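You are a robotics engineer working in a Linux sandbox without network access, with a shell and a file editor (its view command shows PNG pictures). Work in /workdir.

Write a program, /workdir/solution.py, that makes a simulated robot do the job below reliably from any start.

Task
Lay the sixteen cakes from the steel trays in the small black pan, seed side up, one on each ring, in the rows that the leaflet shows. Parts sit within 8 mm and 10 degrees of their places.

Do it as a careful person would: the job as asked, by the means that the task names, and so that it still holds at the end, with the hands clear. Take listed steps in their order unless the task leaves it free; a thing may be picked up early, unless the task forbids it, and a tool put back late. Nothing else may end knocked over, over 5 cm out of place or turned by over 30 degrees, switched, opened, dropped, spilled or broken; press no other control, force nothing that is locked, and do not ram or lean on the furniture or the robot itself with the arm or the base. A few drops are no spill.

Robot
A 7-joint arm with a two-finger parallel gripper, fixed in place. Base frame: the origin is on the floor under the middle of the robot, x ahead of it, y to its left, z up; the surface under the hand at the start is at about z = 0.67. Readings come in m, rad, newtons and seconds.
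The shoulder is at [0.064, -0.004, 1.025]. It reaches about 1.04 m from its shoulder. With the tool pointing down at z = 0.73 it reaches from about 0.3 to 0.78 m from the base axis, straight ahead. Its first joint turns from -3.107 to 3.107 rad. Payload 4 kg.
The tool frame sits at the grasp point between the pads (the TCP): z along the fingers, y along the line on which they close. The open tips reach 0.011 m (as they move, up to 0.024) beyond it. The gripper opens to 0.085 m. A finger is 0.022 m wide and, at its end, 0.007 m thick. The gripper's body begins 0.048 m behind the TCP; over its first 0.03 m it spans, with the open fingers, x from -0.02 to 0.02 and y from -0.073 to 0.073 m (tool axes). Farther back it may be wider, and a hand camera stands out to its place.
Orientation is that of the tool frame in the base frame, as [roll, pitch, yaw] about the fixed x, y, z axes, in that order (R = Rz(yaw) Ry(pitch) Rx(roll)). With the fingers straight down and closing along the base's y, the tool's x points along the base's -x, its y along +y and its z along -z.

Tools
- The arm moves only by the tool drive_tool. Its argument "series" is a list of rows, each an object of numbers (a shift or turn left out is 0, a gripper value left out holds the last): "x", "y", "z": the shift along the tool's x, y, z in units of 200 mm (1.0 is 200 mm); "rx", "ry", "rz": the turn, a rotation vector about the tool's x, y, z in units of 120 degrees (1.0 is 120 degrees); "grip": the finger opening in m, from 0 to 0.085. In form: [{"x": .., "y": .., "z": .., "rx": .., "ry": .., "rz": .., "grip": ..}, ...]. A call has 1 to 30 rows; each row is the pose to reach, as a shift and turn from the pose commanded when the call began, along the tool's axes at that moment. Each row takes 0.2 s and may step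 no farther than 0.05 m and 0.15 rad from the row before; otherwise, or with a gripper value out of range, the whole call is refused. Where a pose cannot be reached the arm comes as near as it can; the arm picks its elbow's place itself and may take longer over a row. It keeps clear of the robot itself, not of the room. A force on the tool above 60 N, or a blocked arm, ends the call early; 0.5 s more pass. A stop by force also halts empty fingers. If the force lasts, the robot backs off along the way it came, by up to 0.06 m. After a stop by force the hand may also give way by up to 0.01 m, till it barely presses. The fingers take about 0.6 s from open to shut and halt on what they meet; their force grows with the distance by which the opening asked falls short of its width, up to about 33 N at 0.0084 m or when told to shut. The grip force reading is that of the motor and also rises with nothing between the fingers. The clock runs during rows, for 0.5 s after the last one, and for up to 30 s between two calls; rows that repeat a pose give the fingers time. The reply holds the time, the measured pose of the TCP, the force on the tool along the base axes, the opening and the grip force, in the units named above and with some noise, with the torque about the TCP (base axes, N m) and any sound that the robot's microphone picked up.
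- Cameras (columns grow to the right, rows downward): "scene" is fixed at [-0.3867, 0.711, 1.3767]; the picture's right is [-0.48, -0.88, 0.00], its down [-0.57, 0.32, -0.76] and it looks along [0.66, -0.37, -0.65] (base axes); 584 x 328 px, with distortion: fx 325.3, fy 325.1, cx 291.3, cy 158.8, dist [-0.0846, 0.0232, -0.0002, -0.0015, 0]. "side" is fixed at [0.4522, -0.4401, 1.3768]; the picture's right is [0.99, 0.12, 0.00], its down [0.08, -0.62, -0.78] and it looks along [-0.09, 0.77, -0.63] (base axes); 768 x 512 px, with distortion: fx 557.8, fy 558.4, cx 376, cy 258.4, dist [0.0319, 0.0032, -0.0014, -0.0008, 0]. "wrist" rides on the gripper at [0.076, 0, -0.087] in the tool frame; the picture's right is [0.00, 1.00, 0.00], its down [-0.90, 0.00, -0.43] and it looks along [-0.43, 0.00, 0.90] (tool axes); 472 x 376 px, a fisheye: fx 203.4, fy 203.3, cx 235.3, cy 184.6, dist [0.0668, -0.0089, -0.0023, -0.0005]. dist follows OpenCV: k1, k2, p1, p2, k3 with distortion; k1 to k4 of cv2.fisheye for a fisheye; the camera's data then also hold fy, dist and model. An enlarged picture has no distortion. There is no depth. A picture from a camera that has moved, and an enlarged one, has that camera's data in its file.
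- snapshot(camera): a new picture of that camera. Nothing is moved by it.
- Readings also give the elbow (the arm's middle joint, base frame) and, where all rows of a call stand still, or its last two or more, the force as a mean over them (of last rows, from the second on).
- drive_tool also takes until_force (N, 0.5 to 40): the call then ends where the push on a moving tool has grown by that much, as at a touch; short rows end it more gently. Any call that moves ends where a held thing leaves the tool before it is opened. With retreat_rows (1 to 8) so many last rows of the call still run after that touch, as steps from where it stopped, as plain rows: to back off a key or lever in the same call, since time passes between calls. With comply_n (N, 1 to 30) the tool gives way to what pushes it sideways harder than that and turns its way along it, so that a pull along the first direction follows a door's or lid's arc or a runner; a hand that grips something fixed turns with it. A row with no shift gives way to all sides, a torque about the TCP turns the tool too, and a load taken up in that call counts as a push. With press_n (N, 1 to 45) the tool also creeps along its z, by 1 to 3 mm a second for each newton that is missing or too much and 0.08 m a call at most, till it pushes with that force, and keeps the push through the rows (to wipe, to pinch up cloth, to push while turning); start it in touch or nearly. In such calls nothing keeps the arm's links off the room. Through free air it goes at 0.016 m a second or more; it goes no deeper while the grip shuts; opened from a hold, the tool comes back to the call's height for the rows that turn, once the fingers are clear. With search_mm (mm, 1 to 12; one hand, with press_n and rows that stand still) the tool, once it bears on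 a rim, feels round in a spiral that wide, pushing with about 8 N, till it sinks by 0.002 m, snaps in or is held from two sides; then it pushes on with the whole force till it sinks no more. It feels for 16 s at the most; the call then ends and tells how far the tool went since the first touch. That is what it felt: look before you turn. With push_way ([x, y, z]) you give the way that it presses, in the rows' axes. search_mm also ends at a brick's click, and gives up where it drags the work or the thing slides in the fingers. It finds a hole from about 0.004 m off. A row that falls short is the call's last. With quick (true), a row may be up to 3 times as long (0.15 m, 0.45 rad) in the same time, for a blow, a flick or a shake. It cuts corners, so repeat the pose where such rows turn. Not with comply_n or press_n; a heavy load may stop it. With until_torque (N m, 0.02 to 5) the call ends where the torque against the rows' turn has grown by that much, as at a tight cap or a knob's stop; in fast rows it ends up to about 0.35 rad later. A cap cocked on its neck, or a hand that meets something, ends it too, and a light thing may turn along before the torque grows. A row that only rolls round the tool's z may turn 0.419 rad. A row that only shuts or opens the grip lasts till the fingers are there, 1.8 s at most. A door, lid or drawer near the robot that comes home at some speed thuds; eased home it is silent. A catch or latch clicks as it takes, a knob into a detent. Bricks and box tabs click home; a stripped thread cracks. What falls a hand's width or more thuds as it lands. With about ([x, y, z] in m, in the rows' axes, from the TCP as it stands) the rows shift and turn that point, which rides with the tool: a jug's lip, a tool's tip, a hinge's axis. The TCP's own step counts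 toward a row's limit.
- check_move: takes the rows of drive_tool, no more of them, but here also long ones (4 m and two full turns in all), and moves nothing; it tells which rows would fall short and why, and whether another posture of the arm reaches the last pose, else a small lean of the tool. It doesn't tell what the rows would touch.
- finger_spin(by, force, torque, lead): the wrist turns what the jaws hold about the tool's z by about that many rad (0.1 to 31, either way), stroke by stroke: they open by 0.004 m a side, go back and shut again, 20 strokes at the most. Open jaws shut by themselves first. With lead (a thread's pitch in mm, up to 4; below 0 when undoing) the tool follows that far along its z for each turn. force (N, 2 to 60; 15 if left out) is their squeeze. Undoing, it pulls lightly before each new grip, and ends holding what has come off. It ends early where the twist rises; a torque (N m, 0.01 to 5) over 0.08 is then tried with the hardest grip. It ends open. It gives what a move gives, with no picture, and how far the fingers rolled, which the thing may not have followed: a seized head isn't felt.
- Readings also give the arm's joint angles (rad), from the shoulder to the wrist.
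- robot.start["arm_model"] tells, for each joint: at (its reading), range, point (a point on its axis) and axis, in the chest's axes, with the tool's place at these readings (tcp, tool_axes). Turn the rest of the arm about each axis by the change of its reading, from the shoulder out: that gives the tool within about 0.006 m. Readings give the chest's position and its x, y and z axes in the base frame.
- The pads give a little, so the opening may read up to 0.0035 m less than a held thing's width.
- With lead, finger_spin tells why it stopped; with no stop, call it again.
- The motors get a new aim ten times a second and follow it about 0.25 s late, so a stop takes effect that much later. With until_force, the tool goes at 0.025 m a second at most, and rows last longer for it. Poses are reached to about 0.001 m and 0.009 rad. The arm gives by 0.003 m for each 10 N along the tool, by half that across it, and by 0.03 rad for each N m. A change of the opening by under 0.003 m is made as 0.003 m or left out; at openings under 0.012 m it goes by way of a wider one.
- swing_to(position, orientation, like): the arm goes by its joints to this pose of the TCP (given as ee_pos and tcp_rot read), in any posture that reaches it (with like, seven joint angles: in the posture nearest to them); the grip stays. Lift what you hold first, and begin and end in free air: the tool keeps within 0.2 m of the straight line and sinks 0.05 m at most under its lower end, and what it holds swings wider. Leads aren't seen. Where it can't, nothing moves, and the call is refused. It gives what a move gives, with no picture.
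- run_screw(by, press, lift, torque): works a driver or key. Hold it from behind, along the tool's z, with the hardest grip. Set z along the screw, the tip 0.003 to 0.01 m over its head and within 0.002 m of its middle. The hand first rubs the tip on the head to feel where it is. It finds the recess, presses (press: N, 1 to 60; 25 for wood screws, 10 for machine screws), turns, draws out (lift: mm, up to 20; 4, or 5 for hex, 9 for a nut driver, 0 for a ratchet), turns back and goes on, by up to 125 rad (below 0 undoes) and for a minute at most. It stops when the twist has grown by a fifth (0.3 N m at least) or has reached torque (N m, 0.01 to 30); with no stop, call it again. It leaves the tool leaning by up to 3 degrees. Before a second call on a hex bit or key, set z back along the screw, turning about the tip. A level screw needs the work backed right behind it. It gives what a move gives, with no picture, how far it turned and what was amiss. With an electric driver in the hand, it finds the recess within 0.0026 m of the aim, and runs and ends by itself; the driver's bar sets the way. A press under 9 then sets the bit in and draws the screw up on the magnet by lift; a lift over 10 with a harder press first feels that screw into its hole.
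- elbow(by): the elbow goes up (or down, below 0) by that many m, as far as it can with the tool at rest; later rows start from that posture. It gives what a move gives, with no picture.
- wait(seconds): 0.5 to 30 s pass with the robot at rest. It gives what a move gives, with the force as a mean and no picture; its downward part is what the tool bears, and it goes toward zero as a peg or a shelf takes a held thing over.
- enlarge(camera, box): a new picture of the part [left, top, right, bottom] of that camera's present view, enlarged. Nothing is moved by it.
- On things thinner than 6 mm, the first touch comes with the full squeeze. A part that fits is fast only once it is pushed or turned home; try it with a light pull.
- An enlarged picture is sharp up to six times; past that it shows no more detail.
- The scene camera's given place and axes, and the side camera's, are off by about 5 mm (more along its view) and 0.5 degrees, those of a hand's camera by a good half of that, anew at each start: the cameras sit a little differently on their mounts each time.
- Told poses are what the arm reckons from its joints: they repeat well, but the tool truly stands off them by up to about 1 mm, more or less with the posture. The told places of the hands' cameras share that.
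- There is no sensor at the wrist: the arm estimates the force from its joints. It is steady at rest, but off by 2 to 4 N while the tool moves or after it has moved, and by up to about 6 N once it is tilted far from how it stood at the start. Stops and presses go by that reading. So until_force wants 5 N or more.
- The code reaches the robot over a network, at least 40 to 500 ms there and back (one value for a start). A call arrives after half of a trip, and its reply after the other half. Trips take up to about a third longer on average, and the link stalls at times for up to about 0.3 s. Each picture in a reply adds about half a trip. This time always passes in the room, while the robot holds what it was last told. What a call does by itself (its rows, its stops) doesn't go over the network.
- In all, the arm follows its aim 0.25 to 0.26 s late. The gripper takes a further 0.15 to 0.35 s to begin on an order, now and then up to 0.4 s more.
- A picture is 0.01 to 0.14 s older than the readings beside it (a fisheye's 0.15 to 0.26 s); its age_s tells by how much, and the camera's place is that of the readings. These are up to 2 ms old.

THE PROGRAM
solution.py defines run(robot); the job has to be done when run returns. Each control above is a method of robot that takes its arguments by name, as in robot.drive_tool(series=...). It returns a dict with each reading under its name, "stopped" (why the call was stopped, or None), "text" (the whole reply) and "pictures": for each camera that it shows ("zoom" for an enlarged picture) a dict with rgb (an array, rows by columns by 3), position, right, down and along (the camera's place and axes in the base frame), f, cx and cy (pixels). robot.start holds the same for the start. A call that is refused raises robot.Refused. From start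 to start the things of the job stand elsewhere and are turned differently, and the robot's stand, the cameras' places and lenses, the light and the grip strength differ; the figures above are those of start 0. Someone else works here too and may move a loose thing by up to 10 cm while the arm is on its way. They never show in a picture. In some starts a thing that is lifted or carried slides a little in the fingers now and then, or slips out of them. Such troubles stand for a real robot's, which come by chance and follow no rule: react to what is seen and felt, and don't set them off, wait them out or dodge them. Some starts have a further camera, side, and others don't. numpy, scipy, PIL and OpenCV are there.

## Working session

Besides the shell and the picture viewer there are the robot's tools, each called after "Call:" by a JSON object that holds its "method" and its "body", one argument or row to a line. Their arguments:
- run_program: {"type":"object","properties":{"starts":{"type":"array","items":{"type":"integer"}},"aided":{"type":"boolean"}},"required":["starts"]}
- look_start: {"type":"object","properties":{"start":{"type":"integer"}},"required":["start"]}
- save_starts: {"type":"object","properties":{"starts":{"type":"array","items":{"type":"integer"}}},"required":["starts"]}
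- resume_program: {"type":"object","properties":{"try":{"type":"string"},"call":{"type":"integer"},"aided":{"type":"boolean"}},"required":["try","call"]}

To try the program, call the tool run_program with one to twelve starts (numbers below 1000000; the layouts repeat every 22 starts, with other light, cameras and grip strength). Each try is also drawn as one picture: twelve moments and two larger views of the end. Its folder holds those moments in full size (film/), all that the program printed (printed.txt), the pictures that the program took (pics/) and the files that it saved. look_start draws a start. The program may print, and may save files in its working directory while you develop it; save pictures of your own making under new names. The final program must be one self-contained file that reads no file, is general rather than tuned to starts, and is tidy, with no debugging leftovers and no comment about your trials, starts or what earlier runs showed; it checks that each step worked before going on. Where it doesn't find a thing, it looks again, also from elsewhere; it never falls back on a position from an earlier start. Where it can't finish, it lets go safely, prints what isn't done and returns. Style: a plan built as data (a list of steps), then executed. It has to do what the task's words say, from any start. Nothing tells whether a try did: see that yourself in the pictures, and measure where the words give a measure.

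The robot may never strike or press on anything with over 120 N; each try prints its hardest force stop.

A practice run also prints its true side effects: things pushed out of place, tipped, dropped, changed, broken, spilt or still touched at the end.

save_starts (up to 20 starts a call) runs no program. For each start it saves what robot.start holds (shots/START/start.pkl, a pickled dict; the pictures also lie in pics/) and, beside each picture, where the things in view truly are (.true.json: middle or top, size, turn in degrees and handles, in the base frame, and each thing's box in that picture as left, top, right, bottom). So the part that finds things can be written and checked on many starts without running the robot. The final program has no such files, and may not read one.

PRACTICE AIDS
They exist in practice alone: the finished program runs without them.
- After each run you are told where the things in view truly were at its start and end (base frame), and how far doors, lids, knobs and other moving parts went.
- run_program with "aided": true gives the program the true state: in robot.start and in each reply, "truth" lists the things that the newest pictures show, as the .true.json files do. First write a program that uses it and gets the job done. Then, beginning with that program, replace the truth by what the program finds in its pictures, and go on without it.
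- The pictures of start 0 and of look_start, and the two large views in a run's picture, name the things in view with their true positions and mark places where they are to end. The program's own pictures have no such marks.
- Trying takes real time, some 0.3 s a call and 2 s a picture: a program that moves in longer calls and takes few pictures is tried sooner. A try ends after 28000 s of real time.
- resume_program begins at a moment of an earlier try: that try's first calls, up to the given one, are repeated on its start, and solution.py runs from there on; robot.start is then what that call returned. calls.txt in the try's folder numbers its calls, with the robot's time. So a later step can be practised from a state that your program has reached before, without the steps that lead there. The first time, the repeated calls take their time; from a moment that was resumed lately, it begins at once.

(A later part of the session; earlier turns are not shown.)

```bash
cd /workdir; cat src/e_plan.py src/f_arm.py
```

```text
# ---------------------------------------------------------------- where the hand can go

Pose = namedtuple("Pose", "position rotation")
Hold = namedtuple("Hold", "cost centre axis rotation offset opening")
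Grip = namedtuple("Grip", "tilt shift")     # of the fingers, against the cake's axis and middle
SLANTED_GRIPS = [Grip(tilt * DEG, 0) for tilt in (-35, 48, 52)]
GRIPS = ([Grip(tilt * DEG, 0) for tilt in (0, 10, -10, 20, -20, 35)]
         + [Grip(0, 0.007), Grip(0, -0.007)] + SLANTED_GRIPS)


def azimuth(points):
    return np.arctan2(points[..., 1] - SHOULDER[1], points[..., 0] - SHOULDER[0])


def posture(positions, rotations):
    """For each tool pose: the joint angles with the elbow up, and the leeway left to the arm."""
    fingers = rotations[:, :, 2]
    wrist = positions - HAND_LENGTH * fingers
    span, swing, reach = apart(wrist, SHOULDER), azimuth(wrist), unit(wrist - SHOULDER)
    bend = np.arccos(np.clip((span ** 2 - UPPER_ARM ** 2 - FOREARM ** 2)
                             / (2 * UPPER_ARM * FOREARM), -1, 1))
    rise = np.arctan2(FOREARM * np.sin(bend), UPPER_ARM + FOREARM * np.cos(bend))
    droop = np.arccos(reach[:, 2]) - rise
    forearm = Rotation.from_euler("ZY", np.c_[swing, droop + bend])
    hand = forearm.inv() * Rotation.from_matrix(rotations * (-1, -1, 1))
    roll, pitch, spin = hand.as_euler("ZYZ").T
    least_pitch = angle_between(reach, fingers) - (bend - rise)     # a straight wrist winds up
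    leeway = np.min([10 * (0.724 - span), 5 * (span - 0.29), least_pitch - 0.2, 1.95 - pitch,
                     2.95 - np.abs(spin), 2.95 - np.abs(swing)], 0)
    return np.c_[swing, droop, 0 * swing, bend, -roll, pitch, -spin], leeway


def strain(positions, rotations):
    """How awkward each tool pose is for the arm; infinite where it is out of reach."""
    joints, leeway = posture(positions, rotations)
    return np.where(leeway < 0, np.inf,
                    2 * np.maximum(1 - leeway / 0.4, 0) ** 2 + 0.15 * joints[:, 6] ** 2)


@lru_cache(maxsize=None)
def hand_points(opening):
    """Points all over the hand, and where its pads pass as they close on a cake."""
    parts = hand_parts(opening) + hand_parts(2 * CAKE_RADIUS + 0.002)[0:6:3]
    points = np.concatenate([wire_points(part, 4 + int(np.ptp(part[:, 2]) / 0.012))
                             for part in parts])
    cells = np.round(points / np.where(points[:, 2:] > -0.01, 0.002, 0.012))
    return points[np.unique(cells, axis=0, return_index=True)[1]]


@dataclass
class Kitchen:
    """What is known of the counter. A cake in the hand isn't among the cakes."""
    pan: Frame = None
    leaflet: Frame = None
    rows: list = None
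    trays: dict = field(default_factory=dict)
    cakes: list = field(default_factory=list)

    @property
    def rings(self):
        """Where the cakes' middles are to end."""
        return self.pan.to_world(RING_GRID, FLOOR_Z + CAKE_HALF)

    @property
    def ceiling(self):
        """The height at which the hand passes over all rims and cakes."""
        tops = [cake.centre[2] + cake_extent(cake.axis[2]) for cake in self.cakes]
        return max(tops + [PAN_WALL.top]) + 0.018

    def without(self, cake):
        return replace(self, cakes=[other for other in self.cakes if other is not cake])

    def in_place(self, cake):
        misses = apart(self.rings, cake.centre)
        return cake.flat and misses.min() < 0.0045 and cake.face == self.rows[misses.argmin() // 4]

    def in_pan(self, cake):
        return (np.abs(self.pan.to_local(cake.centre)) < PAN_WALL.floor_half).all()

    def distance(self, points):
        """From the points to the nearest cake or wall of a dish."""
        gaps = [cake.distance(points) for cake in self.cakes]
        for dish, wall in [(self.pan, PAN_WALL), *product(self.trays.values(), [TRAY_WALL])]:
            corner = np.maximum(np.abs(dish.to_local(points)) - wall.floor_half + 0.012, 0)
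            out = np.linalg.norm(corner, axis=-1) - 0.012 + np.minimum(
                (np.abs(dish.to_local(points)) - wall.floor_half + 0.012).max(-1), 0)
            inner = wall.flare * np.minimum((points[..., 2] - FLOOR_Z) / (wall.top - FLOOR_Z), 1)
            gaps.append(np.max([inner - out, out - wall.width, points[..., 2] - wall.top], 0))
        return np.min(gaps, 0)

    def leaflet_distance(self, points):
        """From the points to the card and its stand."""
        if self.leaflet is None:
            return np.ones(points.shape[:-1])
        x, y = np.moveaxis(self.leaflet.to_local(points), -1, 0)
        z = points[..., 2] - COUNTER_Z
        cos, sin = np.cos(LEAFLET_LEAN), np.sin(LEAFLET_LEAN)
        return np.max([z * sin - x * cos, np.abs(y) - LEAFLET_HALF_WIDTH,
                       z - LEAFLET_LENGTH * cos], 0)

    def beyond_dishes(self, points):
        """How far the points reach into the low space beside the dishes, where other things stand."""
        outs = [(np.abs(dish.to_local(points)) - wall.floor_half).max(-1) - wall.width
                for dish, wall in [(self.pan, PAN_WALL), *product(self.trays.values(), [TRAY_WALL])]]
        return np.minimum(np.min(outs, 0) - 0.02, COUNTER_Z + 0.125 - points[..., 2])

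    def crowding(self, positions, rotations, opening):
        """How hemmed in the hand is in each pose; infinite where it would touch something."""
        hand = hand_points(opening)
        points = positions[:, None] + hand @ rotations.transpose(0, 2, 1)
        tips, height = hand[:, 2] > -0.02, points[..., 2] - FLOOR_Z
        gap = np.minimum(self.leaflet_distance(points) - 0.012,
                         np.where(tips, np.sign(height), height - 0.008))
        low = points[..., 2] < self.ceiling
        gap[low] = np.minimum(gap[low], self.distance(points[low]))
        gap = np.min(gap - 0.003 * ~tips, 1)
        return np.where(gap < 0.0005, np.inf, 6 * np.maximum(1 - gap / 0.011, 0) ** 2
                        + 60 * np.maximum(self.beyond_dishes(points).max(1), 0))

    def free_spots(self, height):
        """Places on the trays with room for a cake."""
        local = list(product(np.linspace(-0.102, 0.102, 7), (-0.04, 0, 0.04)))
        spots = np.concatenate([tray.to_world(local, FLOOR_Z + CAKE_HALF)
                                for tray in self.trays.values()])
        return at_height(spots[self.distance(spots) > CAKE_RADIUS + 0.005], FLOOR_Z + height)

    def lift_needed(self, positions, rotations, opening, load):
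        """How far each pose has to rise to clear everything; load is a cake in the tool frame."""
        upward = rotations[:, 2]
        lowest = (hand_points(opening) @ upward.T).min(0)
        if load:
            lowest = np.minimum(lowest, upward @ load.centre - cake_extent(upward @ load.axis))
        return np.maximum(self.ceiling - positions[:, 2] - lowest, 0)

    def above(self, pose, opening, load=None):
        lift = self.lift_needed(pose.position[None], pose.rotation[None], opening, load)
        return Pose(pose.position + lift * UP, pose.rotation)


def grip_offset(grip):
    """The cake's middle in the tool frame: on the pads, with the tips just clear of the floor."""
    sin, cos = abs(np.sin(grip.tilt)) + 1e-9, np.cos(grip.tilt)
    under, pad = CAKE_HALF - 0.002, 0.011
    depth = max(0.0053, (under - pad * sin) / cos)
    aside = np.sign(grip.tilt) * ((under - depth * cos) / sin - pad)
    return np.array([grip.shift + aside, 0, tip_reach(0.052) - depth])


def holds(kitchen, centres, axes, grip):
    """For each of these cake poses, the best way for the hand to have this grip on it."""
    offset = grip_offset(grip)
    upright = np.array([tool_rotation(heading * DEG, grip.tilt) for heading in range(0, 360, 10)])
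    first = np.where(axes[:, 2] > 0.999, kitchen.pan.yaw, np.arctan2(axes[:, 1], axes[:, 0]))
    rotations = (turn(lean(axes)) @ turn(first[:, None] * UP))[:, None] @ upright
    positions = centres[:, None] - rotations @ offset
    skew = np.abs(rotations[..., 2, 1])
    costs = np.where((skew < 0.1 + 0.45 * axes[:, 2:]) & (rotations[..., 2, 2] < -0.5),
                     4 * skew, np.inf)
    if np.isfinite(costs).any():
        costs[np.isfinite(costs)] += strain(positions[np.isfinite(costs)],
                                            rotations[np.isfinite(costs)])
    result = []
    for k, cost in enumerate(costs):
        options = [Hold(np.inf, centres[k], axes[k], None, offset, None)]
        ways = np.flatnonzero(np.isfinite(cost))
        for opening, extra in ((GRIP_OPEN, 0), (GRIP_NARROW, 2.5)):
            if len(ways) and cost.min() + extra < options[-1].cost:
                total = cost[ways] + extra + kitchen.crowding(positions[k, ways],
                                                              rotations[k, ways], opening)
                options.append(Hold(total.min(), centres[k], axes[k],
                                    rotations[k, ways[total.argmin()]], offset, opening))
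        result.append(min(options, key=lambda hold: hold.cost))
    return result


def plan_move(kitchen, centre, axis, goals, grips):
    """The holds at both ends for bringing a cake's axis to the best of the goals, or None.

    goals are three arrays: centres, axes and costs.
    """
    least, move = np.inf, None
    for grip in grips:
        pick = holds(kitchen, centre[None], axis[None], grip)[0]
        cost = pick.cost + 2 * abs(grip.tilt) + 500 * abs(grip.shift)
        hopeful = cost + goals[2] < least
        if hopeful.any():
            centres, axes, extras = (part[hopeful] for part in goals)
            for place, extra in zip(holds(kitchen, centres, axes, grip), extras):
                if cost + place.cost + extra < least:
                    least, move = cost + place.cost + extra, (pick, place)
    return move


def ring_goals(kitchen, ring):
    centres = kitchen.rings[ring:ring + 1]
    return centres, UP[None], np.where(kitchen.distance(centres) > CAKE_RADIUS + 0.001, 0, np.inf)


def flat_goals(kitchen, near):
    centres = kitchen.free_spots(CAKE_HALF)
    return centres, np.tile(UP, (len(centres), 1)), 4 * apart(centres, near)


def edge_goals(kitchen, near):
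    """Ways to stand a cake on a tray so that it can be taken again and laid on its other face."""
    spots, ways = kitchen.free_spots(CAKE_RADIUS), level(np.arange(0, 360, 20) * DEG)
    centres, axes = np.repeat(spots, len(ways), 0), np.tile(ways, (len(spots), 1))
    again = [[hold.cost for hold in holds(kitchen, centres, -axes, grip)] for grip in SLANTED_GRIPS]
    return centres, axes, np.min(again, 0) + 6 * apart(centres, near)


def viewpoint(kitchen, target, distance, heading, tilt):
    """A pose from which the camera sees the target, as near to this heading and tilt as may be."""
    options = np.array(list(product(np.arange(-180, 180, 15), np.arange(-30, 51, 5)))) * DEG
    rotations = np.array([tool_rotation(heading + swivel, slant) for swivel, slant in options])
    positions = target - rotations @ (CAMERA_PLACE + distance * CAMERA_SIGHT)
    askew = angle_between(rotations @ CAMERA_SIGHT, tool_rotation(heading, tilt) @ CAMERA_SIGHT)
    cost = (8 * askew + 1.5 * np.abs(options[:, 0]) + strain(positions, rotations)
            + kitchen.crowding(positions, rotations, GRIP_WIDE))
    if not np.isfinite(cost.min()):
        raise Trouble("the camera can't get to where it should look")
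    return kitchen.above(Pose(positions[cost.argmin()], rotations[cost.argmin()]), GRIP_WIDE)


def route(kitchen, start, end, opening, load):
    """Closely spaced poses over the rims and cakes, round the leaflet and within easy reach."""
    def attitude(pose):
        leaning = lean(-pose.rotation[:, 2])
        x, y, _ = turn(-leaning) @ pose.rotation[:, 0]
        heading = np.arctan2(y, x)
        return turn(-heading * UP) @ leaning, wrap(heading - azimuth(pose.position))

    (lean_0, swivel_0), (lean_1, swivel_1) = attitude(start), attitude(end)
    share = np.linspace(0, 1, 41)[:, None]
    early, late = 1 - (1 - share) ** 3, share ** 3
    best = (-0.15, None)
    for inward, (unleaning, leaning), swivelling in product(
            (0, 0.05, -0.05, 0.11, 0.18, -0.12),
            ((share, share), (early, late), (early, early), (late, late)), (share, early, late)):
        positions = start.position + share * (end.position - start.position)
        positions -= inward * np.sin(np.pi * share) * level(azimuth(positions))
        headings = azimuth(positions)[:, None] + swivel_0 + swivelling * (swivel_1 - swivel_0)
        leans = (1 - unleaning) * lean_0 + leaning * lean_1
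        rotations = turn(headings * UP) @ turn(leans) * (1, -1, -1)
        positions[:, 2] += kitchen.lift_needed(positions, rotations, opening, load)
        points = positions[:, None] + hand_points(opening) @ rotations.transpose(0, 2, 1)
        spare = [posture(positions, rotations)[1],
                 20 * (kitchen.leaflet_distance(points).min(1) - 0.025)]
        worst = min(np.min(values) - min(values[0], values[-1], 0) for values in spare)
        if worst > best[0]:
            best = (worst, list(map(Pose, positions, rotations)))
        if worst >= -0.01:
            break
    if best[1] is None:
        raise Trouble("no free way for the hand")
    return best[1]


# ---------------------------------------------------------------- moving the arm

def step_between(a, b):
    """The shift and the turn from one pose to another, along the first one's axes."""
    return ((b.position - a.position) @ a.rotation,
            Rotation.from_matrix(a.rotation.T @ b.rotation).as_rotvec())


def between(a, b, share):
    shift, twist = step_between(a, b)
    return Pose(a.position + share * a.rotation @ shift, a.rotation @ turn(share * twist))


class Arm:
    """Drives the tool and makes sure that it arrives. pose is measured, aim is commanded."""

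    def __init__(self, robot):
        self.robot = robot
        self.opening = GRIP_WIDE
        self.note(robot.start)

    def note(self, reply):
        self.reading = reply
        self.pose = self.aim = Pose(np.array(reply["ee_pos"], float),
                                    Rotation.from_euler("xyz", reply["tcp_rot"]).as_matrix())

    @property
    def holding(self):
        return self.opening == GRIP_HOLD and self.reading["grasp_force"] > 0.8

    @property
    def wound_up(self):
        joints = self.reading["joint angles"]
        return abs(joints[2]) > 1.5 or abs(joints[4]) > 2.5 or joints[5] < 0 or abs(joints[6]) > 3

    def command(self, control, **arguments):
        try:
            self.note(control(**arguments))
        except self.robot.Refused as refusal:
            raise Trouble(f"a move was refused: {refusal}") from refusal
        if self.reading["stopped"]:
            raise Trouble(f"a move was stopped: {self.reading['stopped']}")

    def drive(self, poses, opening=None, **options):
        grip = {} if opening is None else {"grip": opening}
        self.opening = opening or self.opening
        for k in range(0, len(poses), 30):
            part = poses[k:k + 30]
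            rows = [np.append(shift / 0.2, twist / (120 * DEG)).tolist()
                    for shift, twist in (step_between(self.aim, pose) for pose in part)]
            self.command(self.robot.drive_tool, **options, series=[
                dict(zip(("x", "y", "z", "rx", "ry", "rz"), row), **grip) for row in rows])
            shift, twist = map(np.linalg.norm, step_between(self.pose, part[-1]))
            if shift > 0.006 or twist > 0.04:
                raise Trouble(f"the hand fell short by {shift:.3f} m and {twist:.2f} rad")
            self.aim = between(part[-1], self.pose, 0.5)

    def follow(self, path, pace=1.0, opening=None, **options):
        """Go through the poses, easing in and out, and come to rest."""
        path = [self.aim] + path
        spans = [max(np.linalg.norm(shift) / 0.044, np.linalg.norm(twist) / 0.125, 1e-6) / pace
                 for shift, twist in map(step_between, path, path[1:])]
        count = np.arange(int(sum(spans)) + 3)
        speeds = np.minimum(np.minimum(count, count[::-1]) + 1, 3)
        times = np.interp(np.cumsum(speeds) / speeds.sum() * sum(spans),
                          np.cumsum([0] + spans), np.arange(len(path)))
        poses = [between(path[int(t)], path[int(t) + 1], t % 1) for t in times[:-1]]
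        self.drive(poses + path[-1:] * 2, opening, **options)

    def lower(self, pose):
        """Go straight there, slowly, and stop at a touch."""
        self.follow([pose], pace=0.3, until_force=8)

    def set_opening(self, opening):
        self.drive([self.aim] * 2, opening)

    def raise_elbow(self):
        if abs(self.reading["joint angles"][2]) > 0.6:
            with suppress(Trouble):
                self.command(self.robot.elbow, by=0.3)

    def swing_up(self, heading):
        """Rise over everything, then take the plain posture that looks down toward the heading."""
        position, rotation = self.pose
        reach = min(apart(position[:2], SHOULDER[:2]), 0.55)
        over = at_height(SHOULDER + reach * level(azimuth(position)), 1.05)
        with suppress(Trouble):
            self.follow([Pose(at_height(position, max(position[2], 0.78)), rotation),
                         Pose(over, rotation)], opening=GRIP_WIDE)
        if self.pose.position[2] < 0.98:
            raise Trouble("the hand can't rise")
        position = at_height(SHOULDER + 0.42 * level(heading), 1.08)
        rotation = tool_rotation(heading, 20 * DEG)
        self.command(self.robot.swing_to, position=position.tolist(),
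                     orientation=Rotation.from_matrix(rotation).as_euler("xyz").tolist(),
                     like=posture(position[None], rotation[None])[0][0].tolist())
```

```bash
cd /workdir; cat src/g_look.py src/h_job.py
```

```text
# ---------------------------------------------------------------- looking round

class Lookout:
    """Takes the hand camera round the counter and keeps what is known of the kitchen fresh."""

    SWIVELS = (0, 40 * DEG, -40 * DEG)

    def __init__(self, arm, kitchen):
        self.arm, self.kitchen = arm, kitchen
        self.mount, self.cast = np.zeros(6), None
        self.wide = None        # the last view that wasn't enlarged

    def picture(self, around=None, reach=0.0):
        """A view from where the hand is; an enlarged one of a place in the last wide one."""
        if around is None:
            picture = self.arm.robot.snapshot(camera="wrist")["pictures"]["wrist"]
            view = self.wide = View(picture, self.mount, self.cast)
        else:
            half = min(reach / self.wide.pixel_size(around), 120)
            middle = np.clip(self.wide.project(around), half,
                             np.array(self.wide.valid.shape[::-1]) - half - 1)
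            box = np.append(middle - half, middle + half).astype(int).tolist()
            picture = self.arm.robot.enlarge(camera="wrist", box=box)["pictures"]["zoom"]
            view = View(picture, self.mount, self.cast)
        view.hide_hand(*self.arm.pose, self.arm.reading["opening"])
        return view

    def look_at(self, target, distance, heading, tilt=20 * DEG):
        pose = viewpoint(self.kitchen, target, distance, heading, tilt)
        self.arm.raise_elbow()
        self.arm.follow(route(self.kitchen, self.arm.aim, pose, GRIP_WIDE, None), opening=GRIP_WIDE)
        return self.picture()

    def survey(self, attempt):
        """Find everything anew. Later attempts look from elsewhere, and more closely."""
        swivels = np.roll(self.SWIVELS, -attempt)
        if self.kitchen.pan is None or self.arm.wound_up:
            self.search_pan()
        self.read_leaflet()
        if self.cast is None:
            self.calibrate()
        views = self.find_pan(swivels) + self.find_tray(1, swivels) + self.find_tray(-1, swivels)
        self.find_cakes(views, attempt)

    def search_pan(self):
        ahead = azimuth(self.arm.pose.position)
        for swivel in (0, 0.7, -0.7, -1.4, 1.4):
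            self.arm.swing_up(np.clip(ahead + swivel, -2.9, 2.9))
            view = self.picture()
            pan, likeness = seek_pan([view], view.origin, 0.5)
            if likeness > 0.4:
                self.kitchen.pan = pan
                return
        raise Trouble("the pan isn't to be seen")

    def read_leaflet(self):
        pan = self.kitchen.pan
        for aside, distance in ((0.05, 0.47), (-0.07, 0.52), (0.15, 0.55)):
            view = self.look_at(pan.to_world((0.29, aside)), distance, pan.yaw, 40 * DEG)
            reading = read_rows(view, pan)
            if reading:
                self.kitchen.leaflet, self.kitchen.rows = reading
                return
        self.kitchen.pan = None
        raise Trouble("the leaflet can't be read")

    def calibrate(self):
        """Measure the camera's mount and colour cast on the pan's printed paper."""
        pan = self.kitchen.pan
        views = [self.look_at(pan.to_world((0, aside)), distance, pan.yaw + swivel * DEG, tilt * DEG)
                 for aside, distance, swivel, tilt in
                 ((0, 0.33, 0, 20), (0, 0.26, 75, 0), (0, 0.2, 0, 0), (0, 0.26, -75, 0),
                  (0, 0.24, -60, 35))]
        pan = seek_pan(views[:1], pan.centre, 0.12)[0]
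        mount = fit_mount(views, pan)
        if mount is None:
            self.kitchen.pan = None
            raise Trouble("the views of the pan don't agree")
        self.kitchen.pan, self.mount, self.cast = pan, mount, views[0].cast

    def find_pan(self, swivels):
        pan = self.kitchen.pan
        for swivel in swivels:
            view = self.look_at(pan.to_world((0, 0)), 0.34, pan.yaw + swivel)
            rough, likeness = seek_pan([view], pan.centre, 0.14)
            if likeness > 0.3:
                centred, pan = apart(rough.centre, pan.centre) < 0.03, rough
                self.kitchen.pan = fit_pan([view], pan)
                if self.kitchen.pan and centred:
                    quarters = pan.to_world(list(product((-0.066, 0.066), (-0.084, 0.084))))
                    return [view] + [self.picture(place, 0.115) for place in quarters]
                self.kitchen.pan = pan
        self.kitchen.pan = None
        raise Trouble("the pan isn't where it was")

    def find_tray(self, side, swivels):
        pan = self.kitchen.pan
        guess = self.kitchen.trays.get(side, Frame(pan.to_world((0.04, side * 0.36))[:2], pan.yaw))
        for swivel, distance in zip(swivels, (0.35, 0.42, 0.47)):
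            view = self.look_at(guess.to_world((0, 0)), distance, guess.yaw + swivel)
            tray = seek_tray(view, pan, side)
            if tray:
                self.kitchen.trays[side] = tray
                halves = tray.to_world([(-0.07, 0), (0.07, 0)])
                return [view] + [self.picture(place, 0.115) for place in halves]
        raise Trouble("a tray isn't to be seen")

    def find_cakes(self, views, attempt):
        """Take lone flat cakes from the overviews; look round any others from three sides."""
        kitchen = self.kitchen
        card = leaflet_shape(list(product((0, LEAFLET_LENGTH),
                                          (-LEAFLET_HALF_WIDTH, LEAFLET_HALF_WIDTH))))
        card = stood_at([np.append(kitchen.leaflet.centre, kitchen.leaflet.yaw)], card)[0]
        places = []
        for view in views:
            view.hide(wire_points(card, 6), 2)
            places += list(likely_places(view, *view.footprint()))
        fits = flat_fits(views, places)
        likely = replace(kitchen, cakes=[cake for cake, match in fits.items() if match > 0.5])
        cakes = [cake for cake, match in fits.items() if match > 0.6 and cake.face
                 and likely.without(cake).distance(cake.centre) > CAKE_RADIUS + 0.002
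                 and (attempt < 2 or kitchen.in_place(cake))]
        doubtful = [cake for cake in fits if cake not in cakes]
        count = sum(fits[cake] > 0.5 for cake in doubtful) + 3 + 2 * attempt
        for suspect in doubtful[:count] + cakes[::-1][:1 + 3 * attempt]:
            if len(cakes) < len(RING_GRID):
                cakes = self.examine(suspect.centre, cakes)
        for cake, old in product(cakes, kitchen.cakes):
            if (cake.face is None and apart(cake.centre, old.centre) < 0.02
                    and abs(cake.axis @ old.axis) > 0.9):
                cake.axis, cake.face = cake.axis * np.sign(cake.axis @ old.axis), old.face
        kitchen.cakes = cakes

    def examine(self, place, cakes):
        """The cakes, with those about this place measured from three sides."""
        views = []
        for side in (120, 0, -120):
            with suppress(Trouble):
                self.look_at(place, 0.31, azimuth(place) + side * DEG, 40 * DEG)
                views.append(self.picture(place, 0.09))
        if len(views) < 2:
            return cakes
        others = [cake for cake in cakes if apart(cake.centre[:2], place[:2]) > 0.03]
        found = cakes_near(views, place, others)
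        for cake in found:
            if cake.axis[2] < 0.2:
                facing = max((unit(view.origin - cake.centre) @ cake.axis for view in views), key=abs)
                cake.axis = cake.axis * np.sign(facing)
            cake.face = read_best_face(views, cake)
        return others + found


# ---------------------------------------------------------------- the job

Step = namedtuple("Step", "action cake ring", defaults=[None])


def make_plan(kitchen):
    """The steps that can be told from what is known. A turned cake shows its kind only later."""
    def order(cake):
        return -round(cake.centre[2], 3), apart(cake.centre[:2], kitchen.pan.centre)

    loose = sorted((cake for cake in kitchen.cakes if not kitchen.in_place(cake)), key=order)
    places = {cake: cake.centre for cake in kitchen.cakes}
    laying, turning = [], []
    for cake in loose:
        if not any(np.isfinite(holds(kitchen.without(cake), cake.centre[None], cake.axis[None],
                                     grip)[0].cost) for grip in GRIPS):
            for other in kitchen.cakes:
                if other in places and other not in loose and apart(other.centre, cake.centre) < 0.07:
                    laying.append(Step("set_down_flat", other))
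                    del places[other]
        del places[cake]
        free = [k for k, ring in enumerate(kitchen.rings) if kitchen.rows[k // 4] == cake.face
                and all(apart(ring, place) > 2 * CAKE_RADIUS + 0.002 for place in places.values())]
        if cake.flat and free:
            # The middle of a row is filled first, so that no cake is carried over laid ones.
            aside = kitchen.pan.to_local(cake.centre)[1]
            aside = aside if kitchen.in_pan(cake) else np.clip(aside, -0.06, 0.06)
            ring = free[np.abs(RING_GRID[free, 1] - aside).argmin()]
            laying.append(Step("lay_on_ring", cake, ring))
            places[cake] = kitchen.rings[ring]
        elif not cake.flat or kitchen.in_pan(cake):
            laying.append(Step("set_down_flat", cake))
        elif cake.face == "plain":
            turning += [Step("stand_on_edge", cake), Step("set_down_flat", cake)]
    return laying + turning


class Cook:
    """Carries out the steps. A cake is turned over in two quarter turns, with a new grip between."""

    def __init__(self, robot):
        self.arm, self.kitchen = Arm(robot), Kitchen()
        self.lookout = Lookout(self.arm, self.kitchen)
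        self.load = None        # the cake in the hand, in the tool frame

    def lay_on_ring(self, step):
        others = self.kitchen.without(step.cake)
        self.carry(step.cake, ring_goals(others, step.ring), GRIPS, step.ring)

    def stand_on_edge(self, step):
        others = self.kitchen.without(step.cake)
        self.carry(step.cake, edge_goals(others, step.cake.centre), SLANTED_GRIPS)

    def set_down_flat(self, step):
        """On a tray; a cake that stands on its edge goes onto its plain face if there is a way."""
        cake = step.cake
        goals = flat_goals(self.kitchen.without(cake), cake.centre)
        if abs(cake.axis[2]) < 0.4:
            if cake.face == "plain":
                cake.axis, cake.face = -cake.axis, None
            with suppress(NoWay):
                return self.carry(cake, goals, GRIPS)
            cake.axis, cake.face = -cake.axis, None
        return self.carry(cake, goals, GRIPS)

    def carry(self, cake, goals, grips, ring=None):
        move = plan_move(self.kitchen.without(cake), cake.centre, cake.axis, goals, grips)
        if move is None:
            raise NoWay("there is no room for the fingers")
        pick, place = move
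        pick = self.pick_up(cake, pick)
        try:
            self.put_down(cake, place, ring)
        except Trouble:
            if self.arm.holding:
                self.put_down(cake, pick)
            raise

    def hover(self, pose, opening=None):
        """Go to the lowest safe place over a pose."""
        wide = opening or self.arm.opening
        end = self.kitchen.above(pose, wide, self.load)
        self.arm.raise_elbow()
        self.arm.follow(route(self.kitchen, self.arm.aim, end, wide, self.load),
                        0.8 if self.load else 1.0, opening)

    def rise(self):
        self.arm.follow([self.kitchen.above(self.arm.aim, self.arm.opening, self.load)], pace=0.5)

    def check_held(self):
        if not self.arm.holding:
            raise Trouble("there is no cake between the fingers")

    def sight(self, cake, tolerance):
        """Measure the cake anew from close by; it has to be about where it is thought to be."""
        view = self.lookout.picture()
        centre, axis, match = fit_resting([view], cake.centre, cake.axis, 0.6 * tolerance)
        if match < 0.22 or apart(centre, cake.centre) > tolerance:
            raise Trouble("a cake isn't seen where it should be")
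        cake.centre, cake.axis = centre, axis
        return view

    def check_free(self, view, place):
        """No cake that isn't known may lie about the place."""
        view = view.without(self.kitchen.cakes)
        for other in likely_places(view, place, 0.076):
            if apart(other, place) < 0.072 and fit_resting([view], other)[2] > 0.48:
                raise Trouble("a cake has got into the way")

    def pick_up(self, cake, hold):
        """Take and lift the cake; gives the hold as it was made."""
        self.hover(Pose(hold.centre - hold.rotation @ hold.offset, hold.rotation), hold.opening)
        self.check_free(self.sight(cake, 0.006), cake.centre)
        swivel = np.arctan2(np.cross(hold.axis, cake.axis)[2], hold.axis[:2] @ cake.axis[:2] + 0.05)
        hold = hold._replace(centre=cake.centre, axis=cake.axis,
                             rotation=turn(swivel * UP) @ hold.rotation)
        pose = Pose(hold.centre - hold.rotation @ hold.offset, hold.rotation)
        self.arm.lower(pose)
        with suppress(Trouble):     # a soft cake may stop the closing; the force tells below
            self.arm.set_opening(GRIP_HOLD)
        self.check_held()
        position, rotation = self.arm.pose
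        self.load = Cake((cake.centre - position) @ rotation * (1, 0, 1), cake.axis @ rotation)
        self.kitchen.cakes.remove(cake)
        self.rise()
        self.check_held()
        return hold

    def put_down(self, cake, hold, ring=None):
        self.hover(Pose(hold.centre - hold.rotation @ self.load.centre, hold.rotation))
        self.check_held()
        view = self.lookout.picture()
        position, rotation = self.arm.pose
        held = Cake(position + rotation @ self.load.centre, rotation @ self.load.axis)
        held = fit_held(view, held, rotation, self.arm.reading["opening"])
        self.load = Cake((held.centre - position) @ rotation, held.axis @ rotation)
        view, goal = view.without([held]), hold.centre
        if ring is not None:
            pan = fit_pan([view.without(self.kitchen.cakes)], self.kitchen.pan)
            if pan is None or apart(pan.to_world(RING_GRID[ring], goal[2]), goal) > 0.004:
                raise Trouble("the pan isn't seen where it should be")
            goal = pan.to_world(RING_GRID[ring], goal[2])
        self.check_free(view, goal)
        position = position + goal - held.centre
        tips = (hand_points(GRIP_HOLD) @ rotation[2]).min()
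        position[2] = max(position[2] + 0.0005, FLOOR_Z - tips)
        self.arm.lower(Pose(position, rotation))
        self.check_held()
        self.arm.set_opening(hold.opening)
        self.load, cake.centre, cake.axis = None, goal, hold.axis
        self.kitchen.cakes.append(cake)
        self.rise()
        self.sight(cake, 0.008 if cake.flat else 0.025)     # on its edge it may roll a little

    def let_go(self):
        """After trouble: set down what is still held where the hand is, open, and rise."""
        if self.arm.holding and self.load:
            position, rotation = self.arm.pose
            lowest = rotation[2] @ self.load.centre - cake_extent(rotation[2] @ self.load.axis)
            with suppress(Trouble):
                self.arm.lower(Pose(at_height(position, FLOOR_Z + 0.001 - lowest), rotation))
        self.load = None
        with suppress(Trouble):
            if self.arm.opening == GRIP_HOLD:
                self.arm.set_opening(GRIP_NARROW)
        with suppress(Trouble):
            self.rise()

    def execute(self, plan):
        """Do the steps up to the first trouble; tells how many of them worked."""
        done = 0
        for step in plan:
            try:
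                getattr(self, step.action)(step)
                done += 1
            except NoWay as reason:
                print(f"{step.action} is put off: {reason}")
            except Trouble as trouble:
                print(f"{step.action} failed: {trouble}")
                self.let_go()
                break
        return done


def run(robot):
    cook = Cook(robot)
    kitchen = cook.kitchen
    laid = fruitless = 0
    for _ in range(MOST_ROUNDS):
        try:
            cook.lookout.survey(fruitless)
            laid = sum(map(kitchen.in_place, kitchen.cakes))
            plan = make_plan(kitchen)
        except Trouble as trouble:
            print(f"looking round failed: {trouble}")
            plan = []
        if laid == len(RING_GRID):
            print("Done: all sixteen cakes lie on their rings, seed side up.")
            return
        fruitless = 0 if cook.execute(plan) else fruitless + 1
        if fruitless > MOST_FRUITLESS_ROUNDS:
            break
    cook.let_go()
    print(f"Not done: {len(RING_GRID) - laid} rings were last seen without their cake.")
```

```bash
cd /workdir; cat dev/build.sh dev/wrap.py dev/rp.py dev/sv.py dev/ed.py dev/lg.sh dev/x2.py dev/wd.py
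```

```text
#!/bin/sh
# build.sh [dev]
cd /workdir && cat src/*.py > dev/core.py && cp dev/core.py solution.py
[ "$1" = dev ] && cat dev/wrap.py >> solution.py
[ -n "$2" ] && cat $2 >> solution.py
python3 -c "import solution" && wc -l solution.py


# ======== development recorder
import pickle as _pk, sys as _sys, time as _time, traceback as _tb, builtins as _bi
_run = run
_LOG = []; _REC = []
def _log(*a): _LOG.append(' '.join(str(x) for x in a))
def print(*a): _log('PRINT', *a); _OUT.append(f'#{len(_REC)} ' + ' '.join(map(str, a))[:150])
_OUT = []; _CAP = 600
class _Rec:
    def __init__(s, r): s._r = r; s.start = r.start; s.Refused = r.Refused
    def __getattr__(s, n):
        f = getattr(s._r, n)
        def g(**k):
            if len(_REC) > _CAP: raise RuntimeError('cap')
            try: rep = f(**k)
            except s.Refused as e:
                _REC.append(dict(name=n, args=k, refused=str(e))); _log('#%d' % len(_REC), n, 'REFUSED', e); raise
            d = {a: b for a, b in rep.items() if a != 'pictures'}; d['pictures'] = {c: dict(p) for c, p in (rep.get('pictures') or {}).items()}
            _REC.append(dict(name=n, args=k, reply=d))
            if 'ee_pos' in rep: _log('#%d' % len(_REC), n, len(k.get('series', ())), 't', rep['clock'], rep['ee_pos'], 'F', rep['ft_force'], 'o', rep['opening'], 'gf', rep['grasp_force'], 'q', np.round(rep['joint angles'], 2).tolist(), rep['stopped'] or '', rep.get('sound', ''))
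            else: _log('#%d' % len(_REC), n)
            return rep
        return g
def _spy(name, show):
    f = globals()[name]
    def g(*a, **k):
        t = _time.process_time(); r = f(*a, **k); _log('   ', name, show(r, *a), '%.1fs' % (_time.process_time() - t)); return r
    globals()[name] = g
_mm = lambda v: np.round(np.asarray(v) * 1e3, 1).tolist()
_spy('fit_resting', lambda r, v, near, *a: (_mm(r[0]), 'moved', _mm(r[0] - near), np.round(r[1], 2).tolist(), 'match %.2f' % r[2]))
_spy('fit_held', lambda r, v, c, R, o: (_mm((r.centre - c.centre) @ R), '%.1f deg' % (angle_between(r.axis, c.axis) / DEG)))
_spy('fit_pan', lambda r, v, p: r and (_mm(r.centre), 'moved', _mm(r.centre - p.centre), '%.2f' % (r.yaw / DEG)))
_spy('seek_pan', lambda r, *a: (_mm(r[0].centre), '%.1f' % (r[0].yaw / DEG), '%.2f' % r[1]))
_spy('seek_tray', lambda r, *a: r and (_mm(r.centre), '%.1f' % (r.yaw / DEG)))
_spy('read_rows', lambda r, *a: r and (_mm(r[0].centre), '%.1f' % (r[0].yaw / DEG), r[1]))
_spy('fit_mount', lambda r, *a: r is not None and (_mm(r[:3]), np.round(r[3:] / DEG, 2).tolist()))
_spy('face_marks', lambda r, v, c, a: r and (np.round(r, 4).tolist(), 'px %.2f' % (v.pixel_size(c) * 1e3)))
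_spy('cakes_near', lambda r, *a: [(_mm(c.centre), np.round(c.axis, 2).tolist()) for c in r])
_spy('plan_move', lambda r, *a: r and [('%.1f' % h.cost, _mm(h.centre), 'tilt %.0f' % (np.arcsin(h.rotation[2, 0]) / DEG), 'rel %.0f' % (wrap(np.arctan2(h.rotation[1, 0], h.rotation[0, 0]) - azimuth(h.centre)) / DEG), h.opening) for h in r])
_spy('make_plan', lambda r, k: (len(k.cakes), [(s.action, s.cake.face, s.ring) for s in r]))
def run(robot):
    _LOG.clear(); _REC.clear(); _OUT.clear(); t = _time.process_time()
    try: _run(_Rec(robot))
    except Exception: _log(_tb.format_exc()); _OUT.append(_tb.format_exc()[-300:])
    st = {a: b for a, b in robot.start.items() if a != 'pictures'}
    _pk.dump(dict(start=st, calls=_REC), open('rec.pkl', 'wb'))
    open('log.txt', 'w').write('\n'.join(_LOG) + '\n')
    _bi.print('\n'.join(_OUT)[-1200:], '| calls', len(_REC), 'cpu %.0f' % (_time.process_time() - t))
"""replay helpers: python3 dev/rp.py RUN n1 n2 ... -> v/a.png"""
import sys,pickle,re,glob; sys.path.insert(0,'/workdir/dev')
from core import *
import core
from mont import mont
np.set_printoptions(suppress=True,linewidth=200,precision=3)
class Run:
    def __init__(s,name):
        s.dir=glob.glob(f'/workdir/runs/{name}')[0]; d=pickle.load(open(s.dir+'/rec.pkl','rb')); s.calls=[None]+d['calls']; s.start=d['start']; s.log=open(s.dir+'/log.txt').read()
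        m=re.findall(r'fit_mount (\(.*\))',s.log); m=eval(m[-1]) if m else ([0]*3,[0]*3); s.mount=np.r_[np.array(m[0])/1e3,np.array(m[1])*DEG]
        s.pics=[n for n,c in enumerate(s.calls) if c and c.get('reply',{}).get('pictures')]
        s.cast=None; s.cast=s.view(s.pics[2]).cast
    def reading(s,n):
        while 'ee_pos' not in s.calls[n].get('reply',{}): n-=1
        return s.calls[n]['reply']
    def pose(s,n):
        r=s.reading(n); return Pose(np.array(r['ee_pos']),Rotation.from_euler('xyz',r['tcp_rot']).as_matrix())
    def view(s,n):
        v=View(list(s.calls[n]['reply']['pictures'].values())[0],s.mount,s.cast); v.hide_hand(*s.pose(n),s.reading(n)['opening']); return v
    def truth(s,n): return s.calls[n]['reply'].get('truth') or []
    def draw(s,n,cakes=(),k=2):
        v=s.view(n); im=cv2.resize(v.picture['rgb'][...,::-1].copy(),None,fx=k,fy=k,interpolation=cv2.INTER_CUBIC)
        for c,a in cakes:
            for p in v.project(outline(v,np.array(c)[None],unit(np.array(a,float))[None])[0][0]): cv2.circle(im,tuple(np.round((p+.5)*k-.5).astype(int).tolist()),1,(255,0,255),-1)
        cv2.putText(im,str(n),(8,34),0,1.1,(0,255,0),2); return im
    def fits(s,n):
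        t=re.search(r'^#%d .*\n((?:[^#].*\n)*)'%n,s.log,re.M).group(1)
        return [(np.array(eval(x)[0])/1e3,eval(x)[3]) for x in re.findall(r'fit_resting (\(.*\))',t)]
if __name__=='__main__':
    r=Run(sys.argv[1]); ns=list(map(int,sys.argv[2:])); mont([r.draw(n,r.fits(n)) for n in ns],'/workdir/v/a.png',3 if len(ns)!=4 else 2,400 if len(ns)>4 or len(ns)==3 else 520)
"""survey fits vs truth: sv.py RUN"""
from rp import *
def surveys(r):
    for m in re.finditer(r'#(\d+) snapshot\n    seek_pan.*\n    fit_pan.*\n#\d+ enlarge',r.log):
        ns=[n for n in r.pics if n>=int(m.group(1))]; out=[]
        for n in ns:
            if r.calls[n]['name']=='snapshot' and out and r.calls[out[-1]]['name']=='snapshot': out.pop()
            out.append(n)
            if len(out)==11: yield out; break
def alltruth(r,ns):
    T=[]
    for n in ns:
        for t in r.truth(n):
            if all(apart(np.array(t['centre']),np.array(u['centre']))>0.008 for u in T): T.append(t)
    return T
if __name__=='__main__':
  r=Run(sys.argv[1])
  for ns in surveys(r):
    V=[r.view(n) for n in ns]; T=alltruth(r,ns); fits=flat_fits(V,[np.array([*t['centre'][:2],0.683]) for t in T])
    print(ns[0],len(T),'odd',[(t['centre'],t['tilt']) for t in T if 3<t['tilt']<177],'weak',[((c.centre[:2]*1e3).round().tolist(),round(float(m),2),c.face) for c,m in fits.items() if m<0.62 or not c.face])
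def sub(f,*pairs):
    p=f'/workdir/src/{f}.py'; s=open(p).read()
    for a,b in zip(pairs[::2],pairs[1::2]):
        if isinstance(a,tuple):
            i=s.index(a[0]); j=s.index(a[1],i) if a[1] else len(s); s=s[:i]+b+s[j:]
        else:
            assert s.count(a)==1,(f,s.count(a),a); s=s.replace(a,b)
    open(p,'w').write(s)
#!/bin/sh
# lg.sh RUN from to
awk -v a=$2 -v b=$3 '/^#/{n=substr($1,2)+0} n>=a&&n<=b' /workdir/runs/$1/log.txt | sed 's/drive_tool/dt/; s/, /,/g; s/ 0.0s$//' | cut -c1-${4:-210}

def _run(robot):
    global _CAP; _CAP = 5000
    cook = Cook(robot); k = cook.kitchen; arm = cook.arm; cook.lookout.survey(0)
    cakes = sorted(k.cakes, key=lambda c: apart(c.centre, SHOULDER)); f = open('x.txt', 'w')
    S = lambda r: '%.0f/%.1f%s' % (r['opening'] * 1e4, r['grasp_force'], '!' if r['stopped'] else '')
    sg = [1]
    def mv(prof):
        sg[0] *= -1
        t = cook.t; r = robot.drive_tool(series=[{'grip': g / 1e3, 'x': sg[0] * 0.006 * ((i + 1) % 2)} for i, g in enumerate(prof)]); cook.t = r['clock']
        return '%s@%.1f' % (S(r), cook.t - t)
    for (start, profs), cake in zip(_PROFS, cakes):
        hold = holds(k.without(cake), cake.centre[None], UP[None], GRIPS[0])[0]
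        pose = Pose(hold.centre - hold.rotation @ hold.offset + 0.001 * UP, hold.rotation)
        cook.hover(pose, hold.opening); arm.lower(pose); res = []
        for i in range(12):
            cook.t = robot.drive_tool(series=[{'grip': start / 1e3}])['clock']
            out = [mv(p) for p in profs]; out.append(S(robot.wait(seconds=0.5))); res.append('>'.join(out))
        arm.note(robot.drive_tool(series=[{'grip': 0.066}]))
        cook.rise(); _bi.print(start, profs, ' '.join(res), file=f)
    f.close()
_PROFS = [(70, [(48,)]), (70, [(48, 48)]), (70, [(48,) * 3]), (70, [(48,) * 5]), (57, [(54,), (51,), (48,)]), (70, [(57,)]), (60, [(57, 57, 54, 54, 51, 51, 51, 48)])]
from rp import *
def widths(v,c,angles):
    """diameters of the outline (mm) in directions near these world headings"""
    c=fit_resting([v],c)[0]; P,N=(x[0] for x in outline(v,c[None],UP[None])); s=np.arange(-0.006,0.004,0.0001)
    y,l,seen=v.sample(P[:,None]+N[:,None]*s[:,None],v.yellow,v.light)
    g=-ndimage.gaussian_filter1d(y,4,axis=1,order=1)/0.25+np.abs(ndimage.gaussian_filter1d(l,4,axis=1,order=1))/0.6; d=s[g.argmax(1)]*1e3
    h=np.arctan2(N[:,1],N[:,0])
    return [53+sum(np.median(d[np.abs(wrap(h-a-k))<0.33]) for k in(0,np.pi)) for a in angles]
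if __name__=='__main__':
  ims=[]
  for name in('011_start58','011_start3'):
    r=Run(name); ns=[n for n in r.pics if r.calls[n]['name']=='enlarge'][-14:]; out=[]
    for n in ns:
        P=r.pose(n); a=np.arctan2(P.rotation[1,1],P.rotation[0,1]); out.append('%.1f'%widths(r.view(n),at_height(P.position,0.683),[a])[0])
    print(name,[a+'>'+b for a,b in zip(out[::2],out[1::2])]); ims+=[r.draw(n,k=1) for n in ns[:2]+ns[6:10]]
  mont(ims,'/workdir/v/a.png',6,260)
  r=Run('010_start58'); print([np.round(widths(r.view(n),np.array([.701,.198,.683]),[0.255+np.pi/2,0.255]),1) for n in (30,166)])
```

```bash
cd /workdir; ls runs/012_start3 runs/010_start19; cat runs/012_start3/printed.txt | head -80; nproc; free -g; df -h . | tail -1
```

```text
runs/010_start19:
calls.txt
film
film.png
log.txt
pics
printed.txt
rec.pkl
solution.py

runs/012_start3:
calls.txt
film
film.png
log.txt
pics
printed.txt
rec.pkl
solution.py
x.txt
 | calls 335 cpu 7
2
               total        used        free      shared  buff/cache   available
Mem:               3           0           3           0           0           3
Swap:              0           0           0
/dev/vda        252G  3.6G   78G   5% /
```

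```bash
cd /workdir; cat runs/012_start3/x.txt; sed -n 1,5p runs/012_start3/calls.txt; tail -3 runs/012_start3/log.txt | cut -c1-300
```

```text
70 [(48,)] 491/2.1@1.6>491/2.2 491/2.8@1.7>491/3.3 488/2.9@1.6>488/3.0 436/16.4@1.7>480/0.1 484/2.3@1.6>484/2.8 491/2.5@1.6>491/2.9 488/2.9@1.6>491/2.5 488/2.4@1.6>488/2.7 497/2.4@1.5>491/2.5 488/2.4@1.6>491/3.0 488/2.5@1.5>488/3.0 491/11.8@1.6>491/2.7
70 [(48, 48)] 491/3.2@1.2>488/2.6 488/2.3@1.8>488/2.2 480/9.1@1.7>491/2.6 491/3.7@1.3>488/2.4 488/2.8@1.9>488/2.9 491/2.7@1.5>491/2.7 488/2.4@1.8>488/2.3 488/2.9@1.2>488/3.2 491/1.8@1.4>491/2.7 488/3.0@1.8>488/3.4 484/4.3@1.4>484/2.7 488/2.0@1.8>488/2.4
70 [(48, 48, 48)] 484/2.5@1.5>488/1.9 484/1.4@2.1>488/1.1 460/24.7@1.6>488/2.2 480/8.7@1.5>488/2.3 488/0.8@2.1>488/1.4 484/2.9@1.5>484/1.9 428/1.3!@2.7>491/1.6 488/2.3@1.5>488/2.3 468/20.9@1.6>488/2.0 480/3.6@1.5>480/2.9 488/2.8@1.5>488/1.9 476/8.6@1.5>491/1.8
70 [(48, 48, 48, 48, 48)] 488/2.1@2.0>488/2.5 580/0.1!@2.8>491/2.0 488/2.0@1.9>488/2.3 488/1.4!@2.3>488/2.1 484/2.1@1.9>484/1.8 460/25.4@2.3>491/1.7 488/2.0@1.8>488/2.2 488/1.7!@2.2>488/1.9 480/2.3@1.9>480/3.1 488/2.3@1.9>488/2.6 491/1.1!@2.4>488/1.5 484/2.2@1.9>484/2.1
57 [(54,), (51,), (48,)] 543/0.0@1.6>501/2.2@1.6>488/9.4@1.6>491/1.9 540/0.0@1.5>512/0.5@1.6>488/2.3@1.5>488/2.0 549/0.0@1.6>520/1.1@1.6>480/3.4@1.6>480/2.4 536/0.0@1.6>508/0.6@1.6>488/3.0@1.5>488/2.0 543/0.1@1.6>520/0.3@1.6>488/2.5@1.6>488/1.9 543/0.0@1.6>516/0.3@1.6>484/2.8@1.6>484/2.6 543/0.0@1.6>516/0.3@1.6>484/2.5@1.7>484/2.7 540/0.0@1.6>512/0.2@1.6>484/2.0@1.5>484/2.9 540/0.0@1.6>512/0.6@1.5>484/2.5@1.6>484/2.6 540/0.0@1.6>512/0.8@1.6>480/2.3@1.6>480/2.8 540/0.0@1.6>512/0.7@1.6>488/1.9@1.6>488/2.3 549/0.0@1.7>520/0.3@1.5>488/2.4@1.7>488/2.1
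70 [(57,)] 576/0.1@1.6>576/0.0 576/0.1@1.6>576/0.1 576/0.0@1.6>576/0.1 576/0.1@1.6>576/0.2 576/0.1@1.6>576/0.0 576/0.1@1.5>576/0.0 576/0.0@1.5>576/0.0 576/0.2@1.5>576/0.1 576/0.1@1.6>576/0.0 576/0.2@1.6>576/0.0 576/0.1@1.6>576/0.0 576/0.0@1.6>576/0.1
60 [(57, 57, 54, 54, 51, 51, 51, 48)] 491/1.7!@3.2>488/1.3 480/2.5@3.0>484/2.6 480/2.2@3.0>480/2.2 480/2.2@3.0>480/2.3 491/1.4!@3.4>488/1.6 488/1.8@2.4>488/1.6 484/2.0@3.0>484/1.6 480/1.8@3.0>480/2.5 484/1.0@2.9>484/1.6 460/3.4@2.9>484/1.0 472/2.3@3.0>472/2.4 484/1.1@3.0>484/1.8
1 2.0 s drive_tool
2 8.7 s swing_to
3 9.1 s snapshot
4 12.4 s drive_tool
5 12.8 s snapshot
#333 wait 0 t 561.6 [0.1194, 0.6408, 0.6977] F [0.2, 1.3, 0.2] o 0.0484 gf 1.8 q [1.44, 1.17, -0.09, 1.02, 0.11, 0.95, -0.05]  
#334 drive_tool 1 t 563.1 [0.1193, 0.6403, 0.6973] F [0.2, 1.0, -0.8] o 0.0664 gf 0.1 q [1.44, 1.17, -0.09, 1.02, 0.11, 0.95, -0.05]  
#335 drive_tool 6 t 565.2 [0.1197, 0.6402, 0.7419] F [-1.1, 0.3, -1.7] o 0.0664 gf 0.0 q [1.44, 1.1, -0.1, 1.02, 0.1, 1.02, -0.05]  
```

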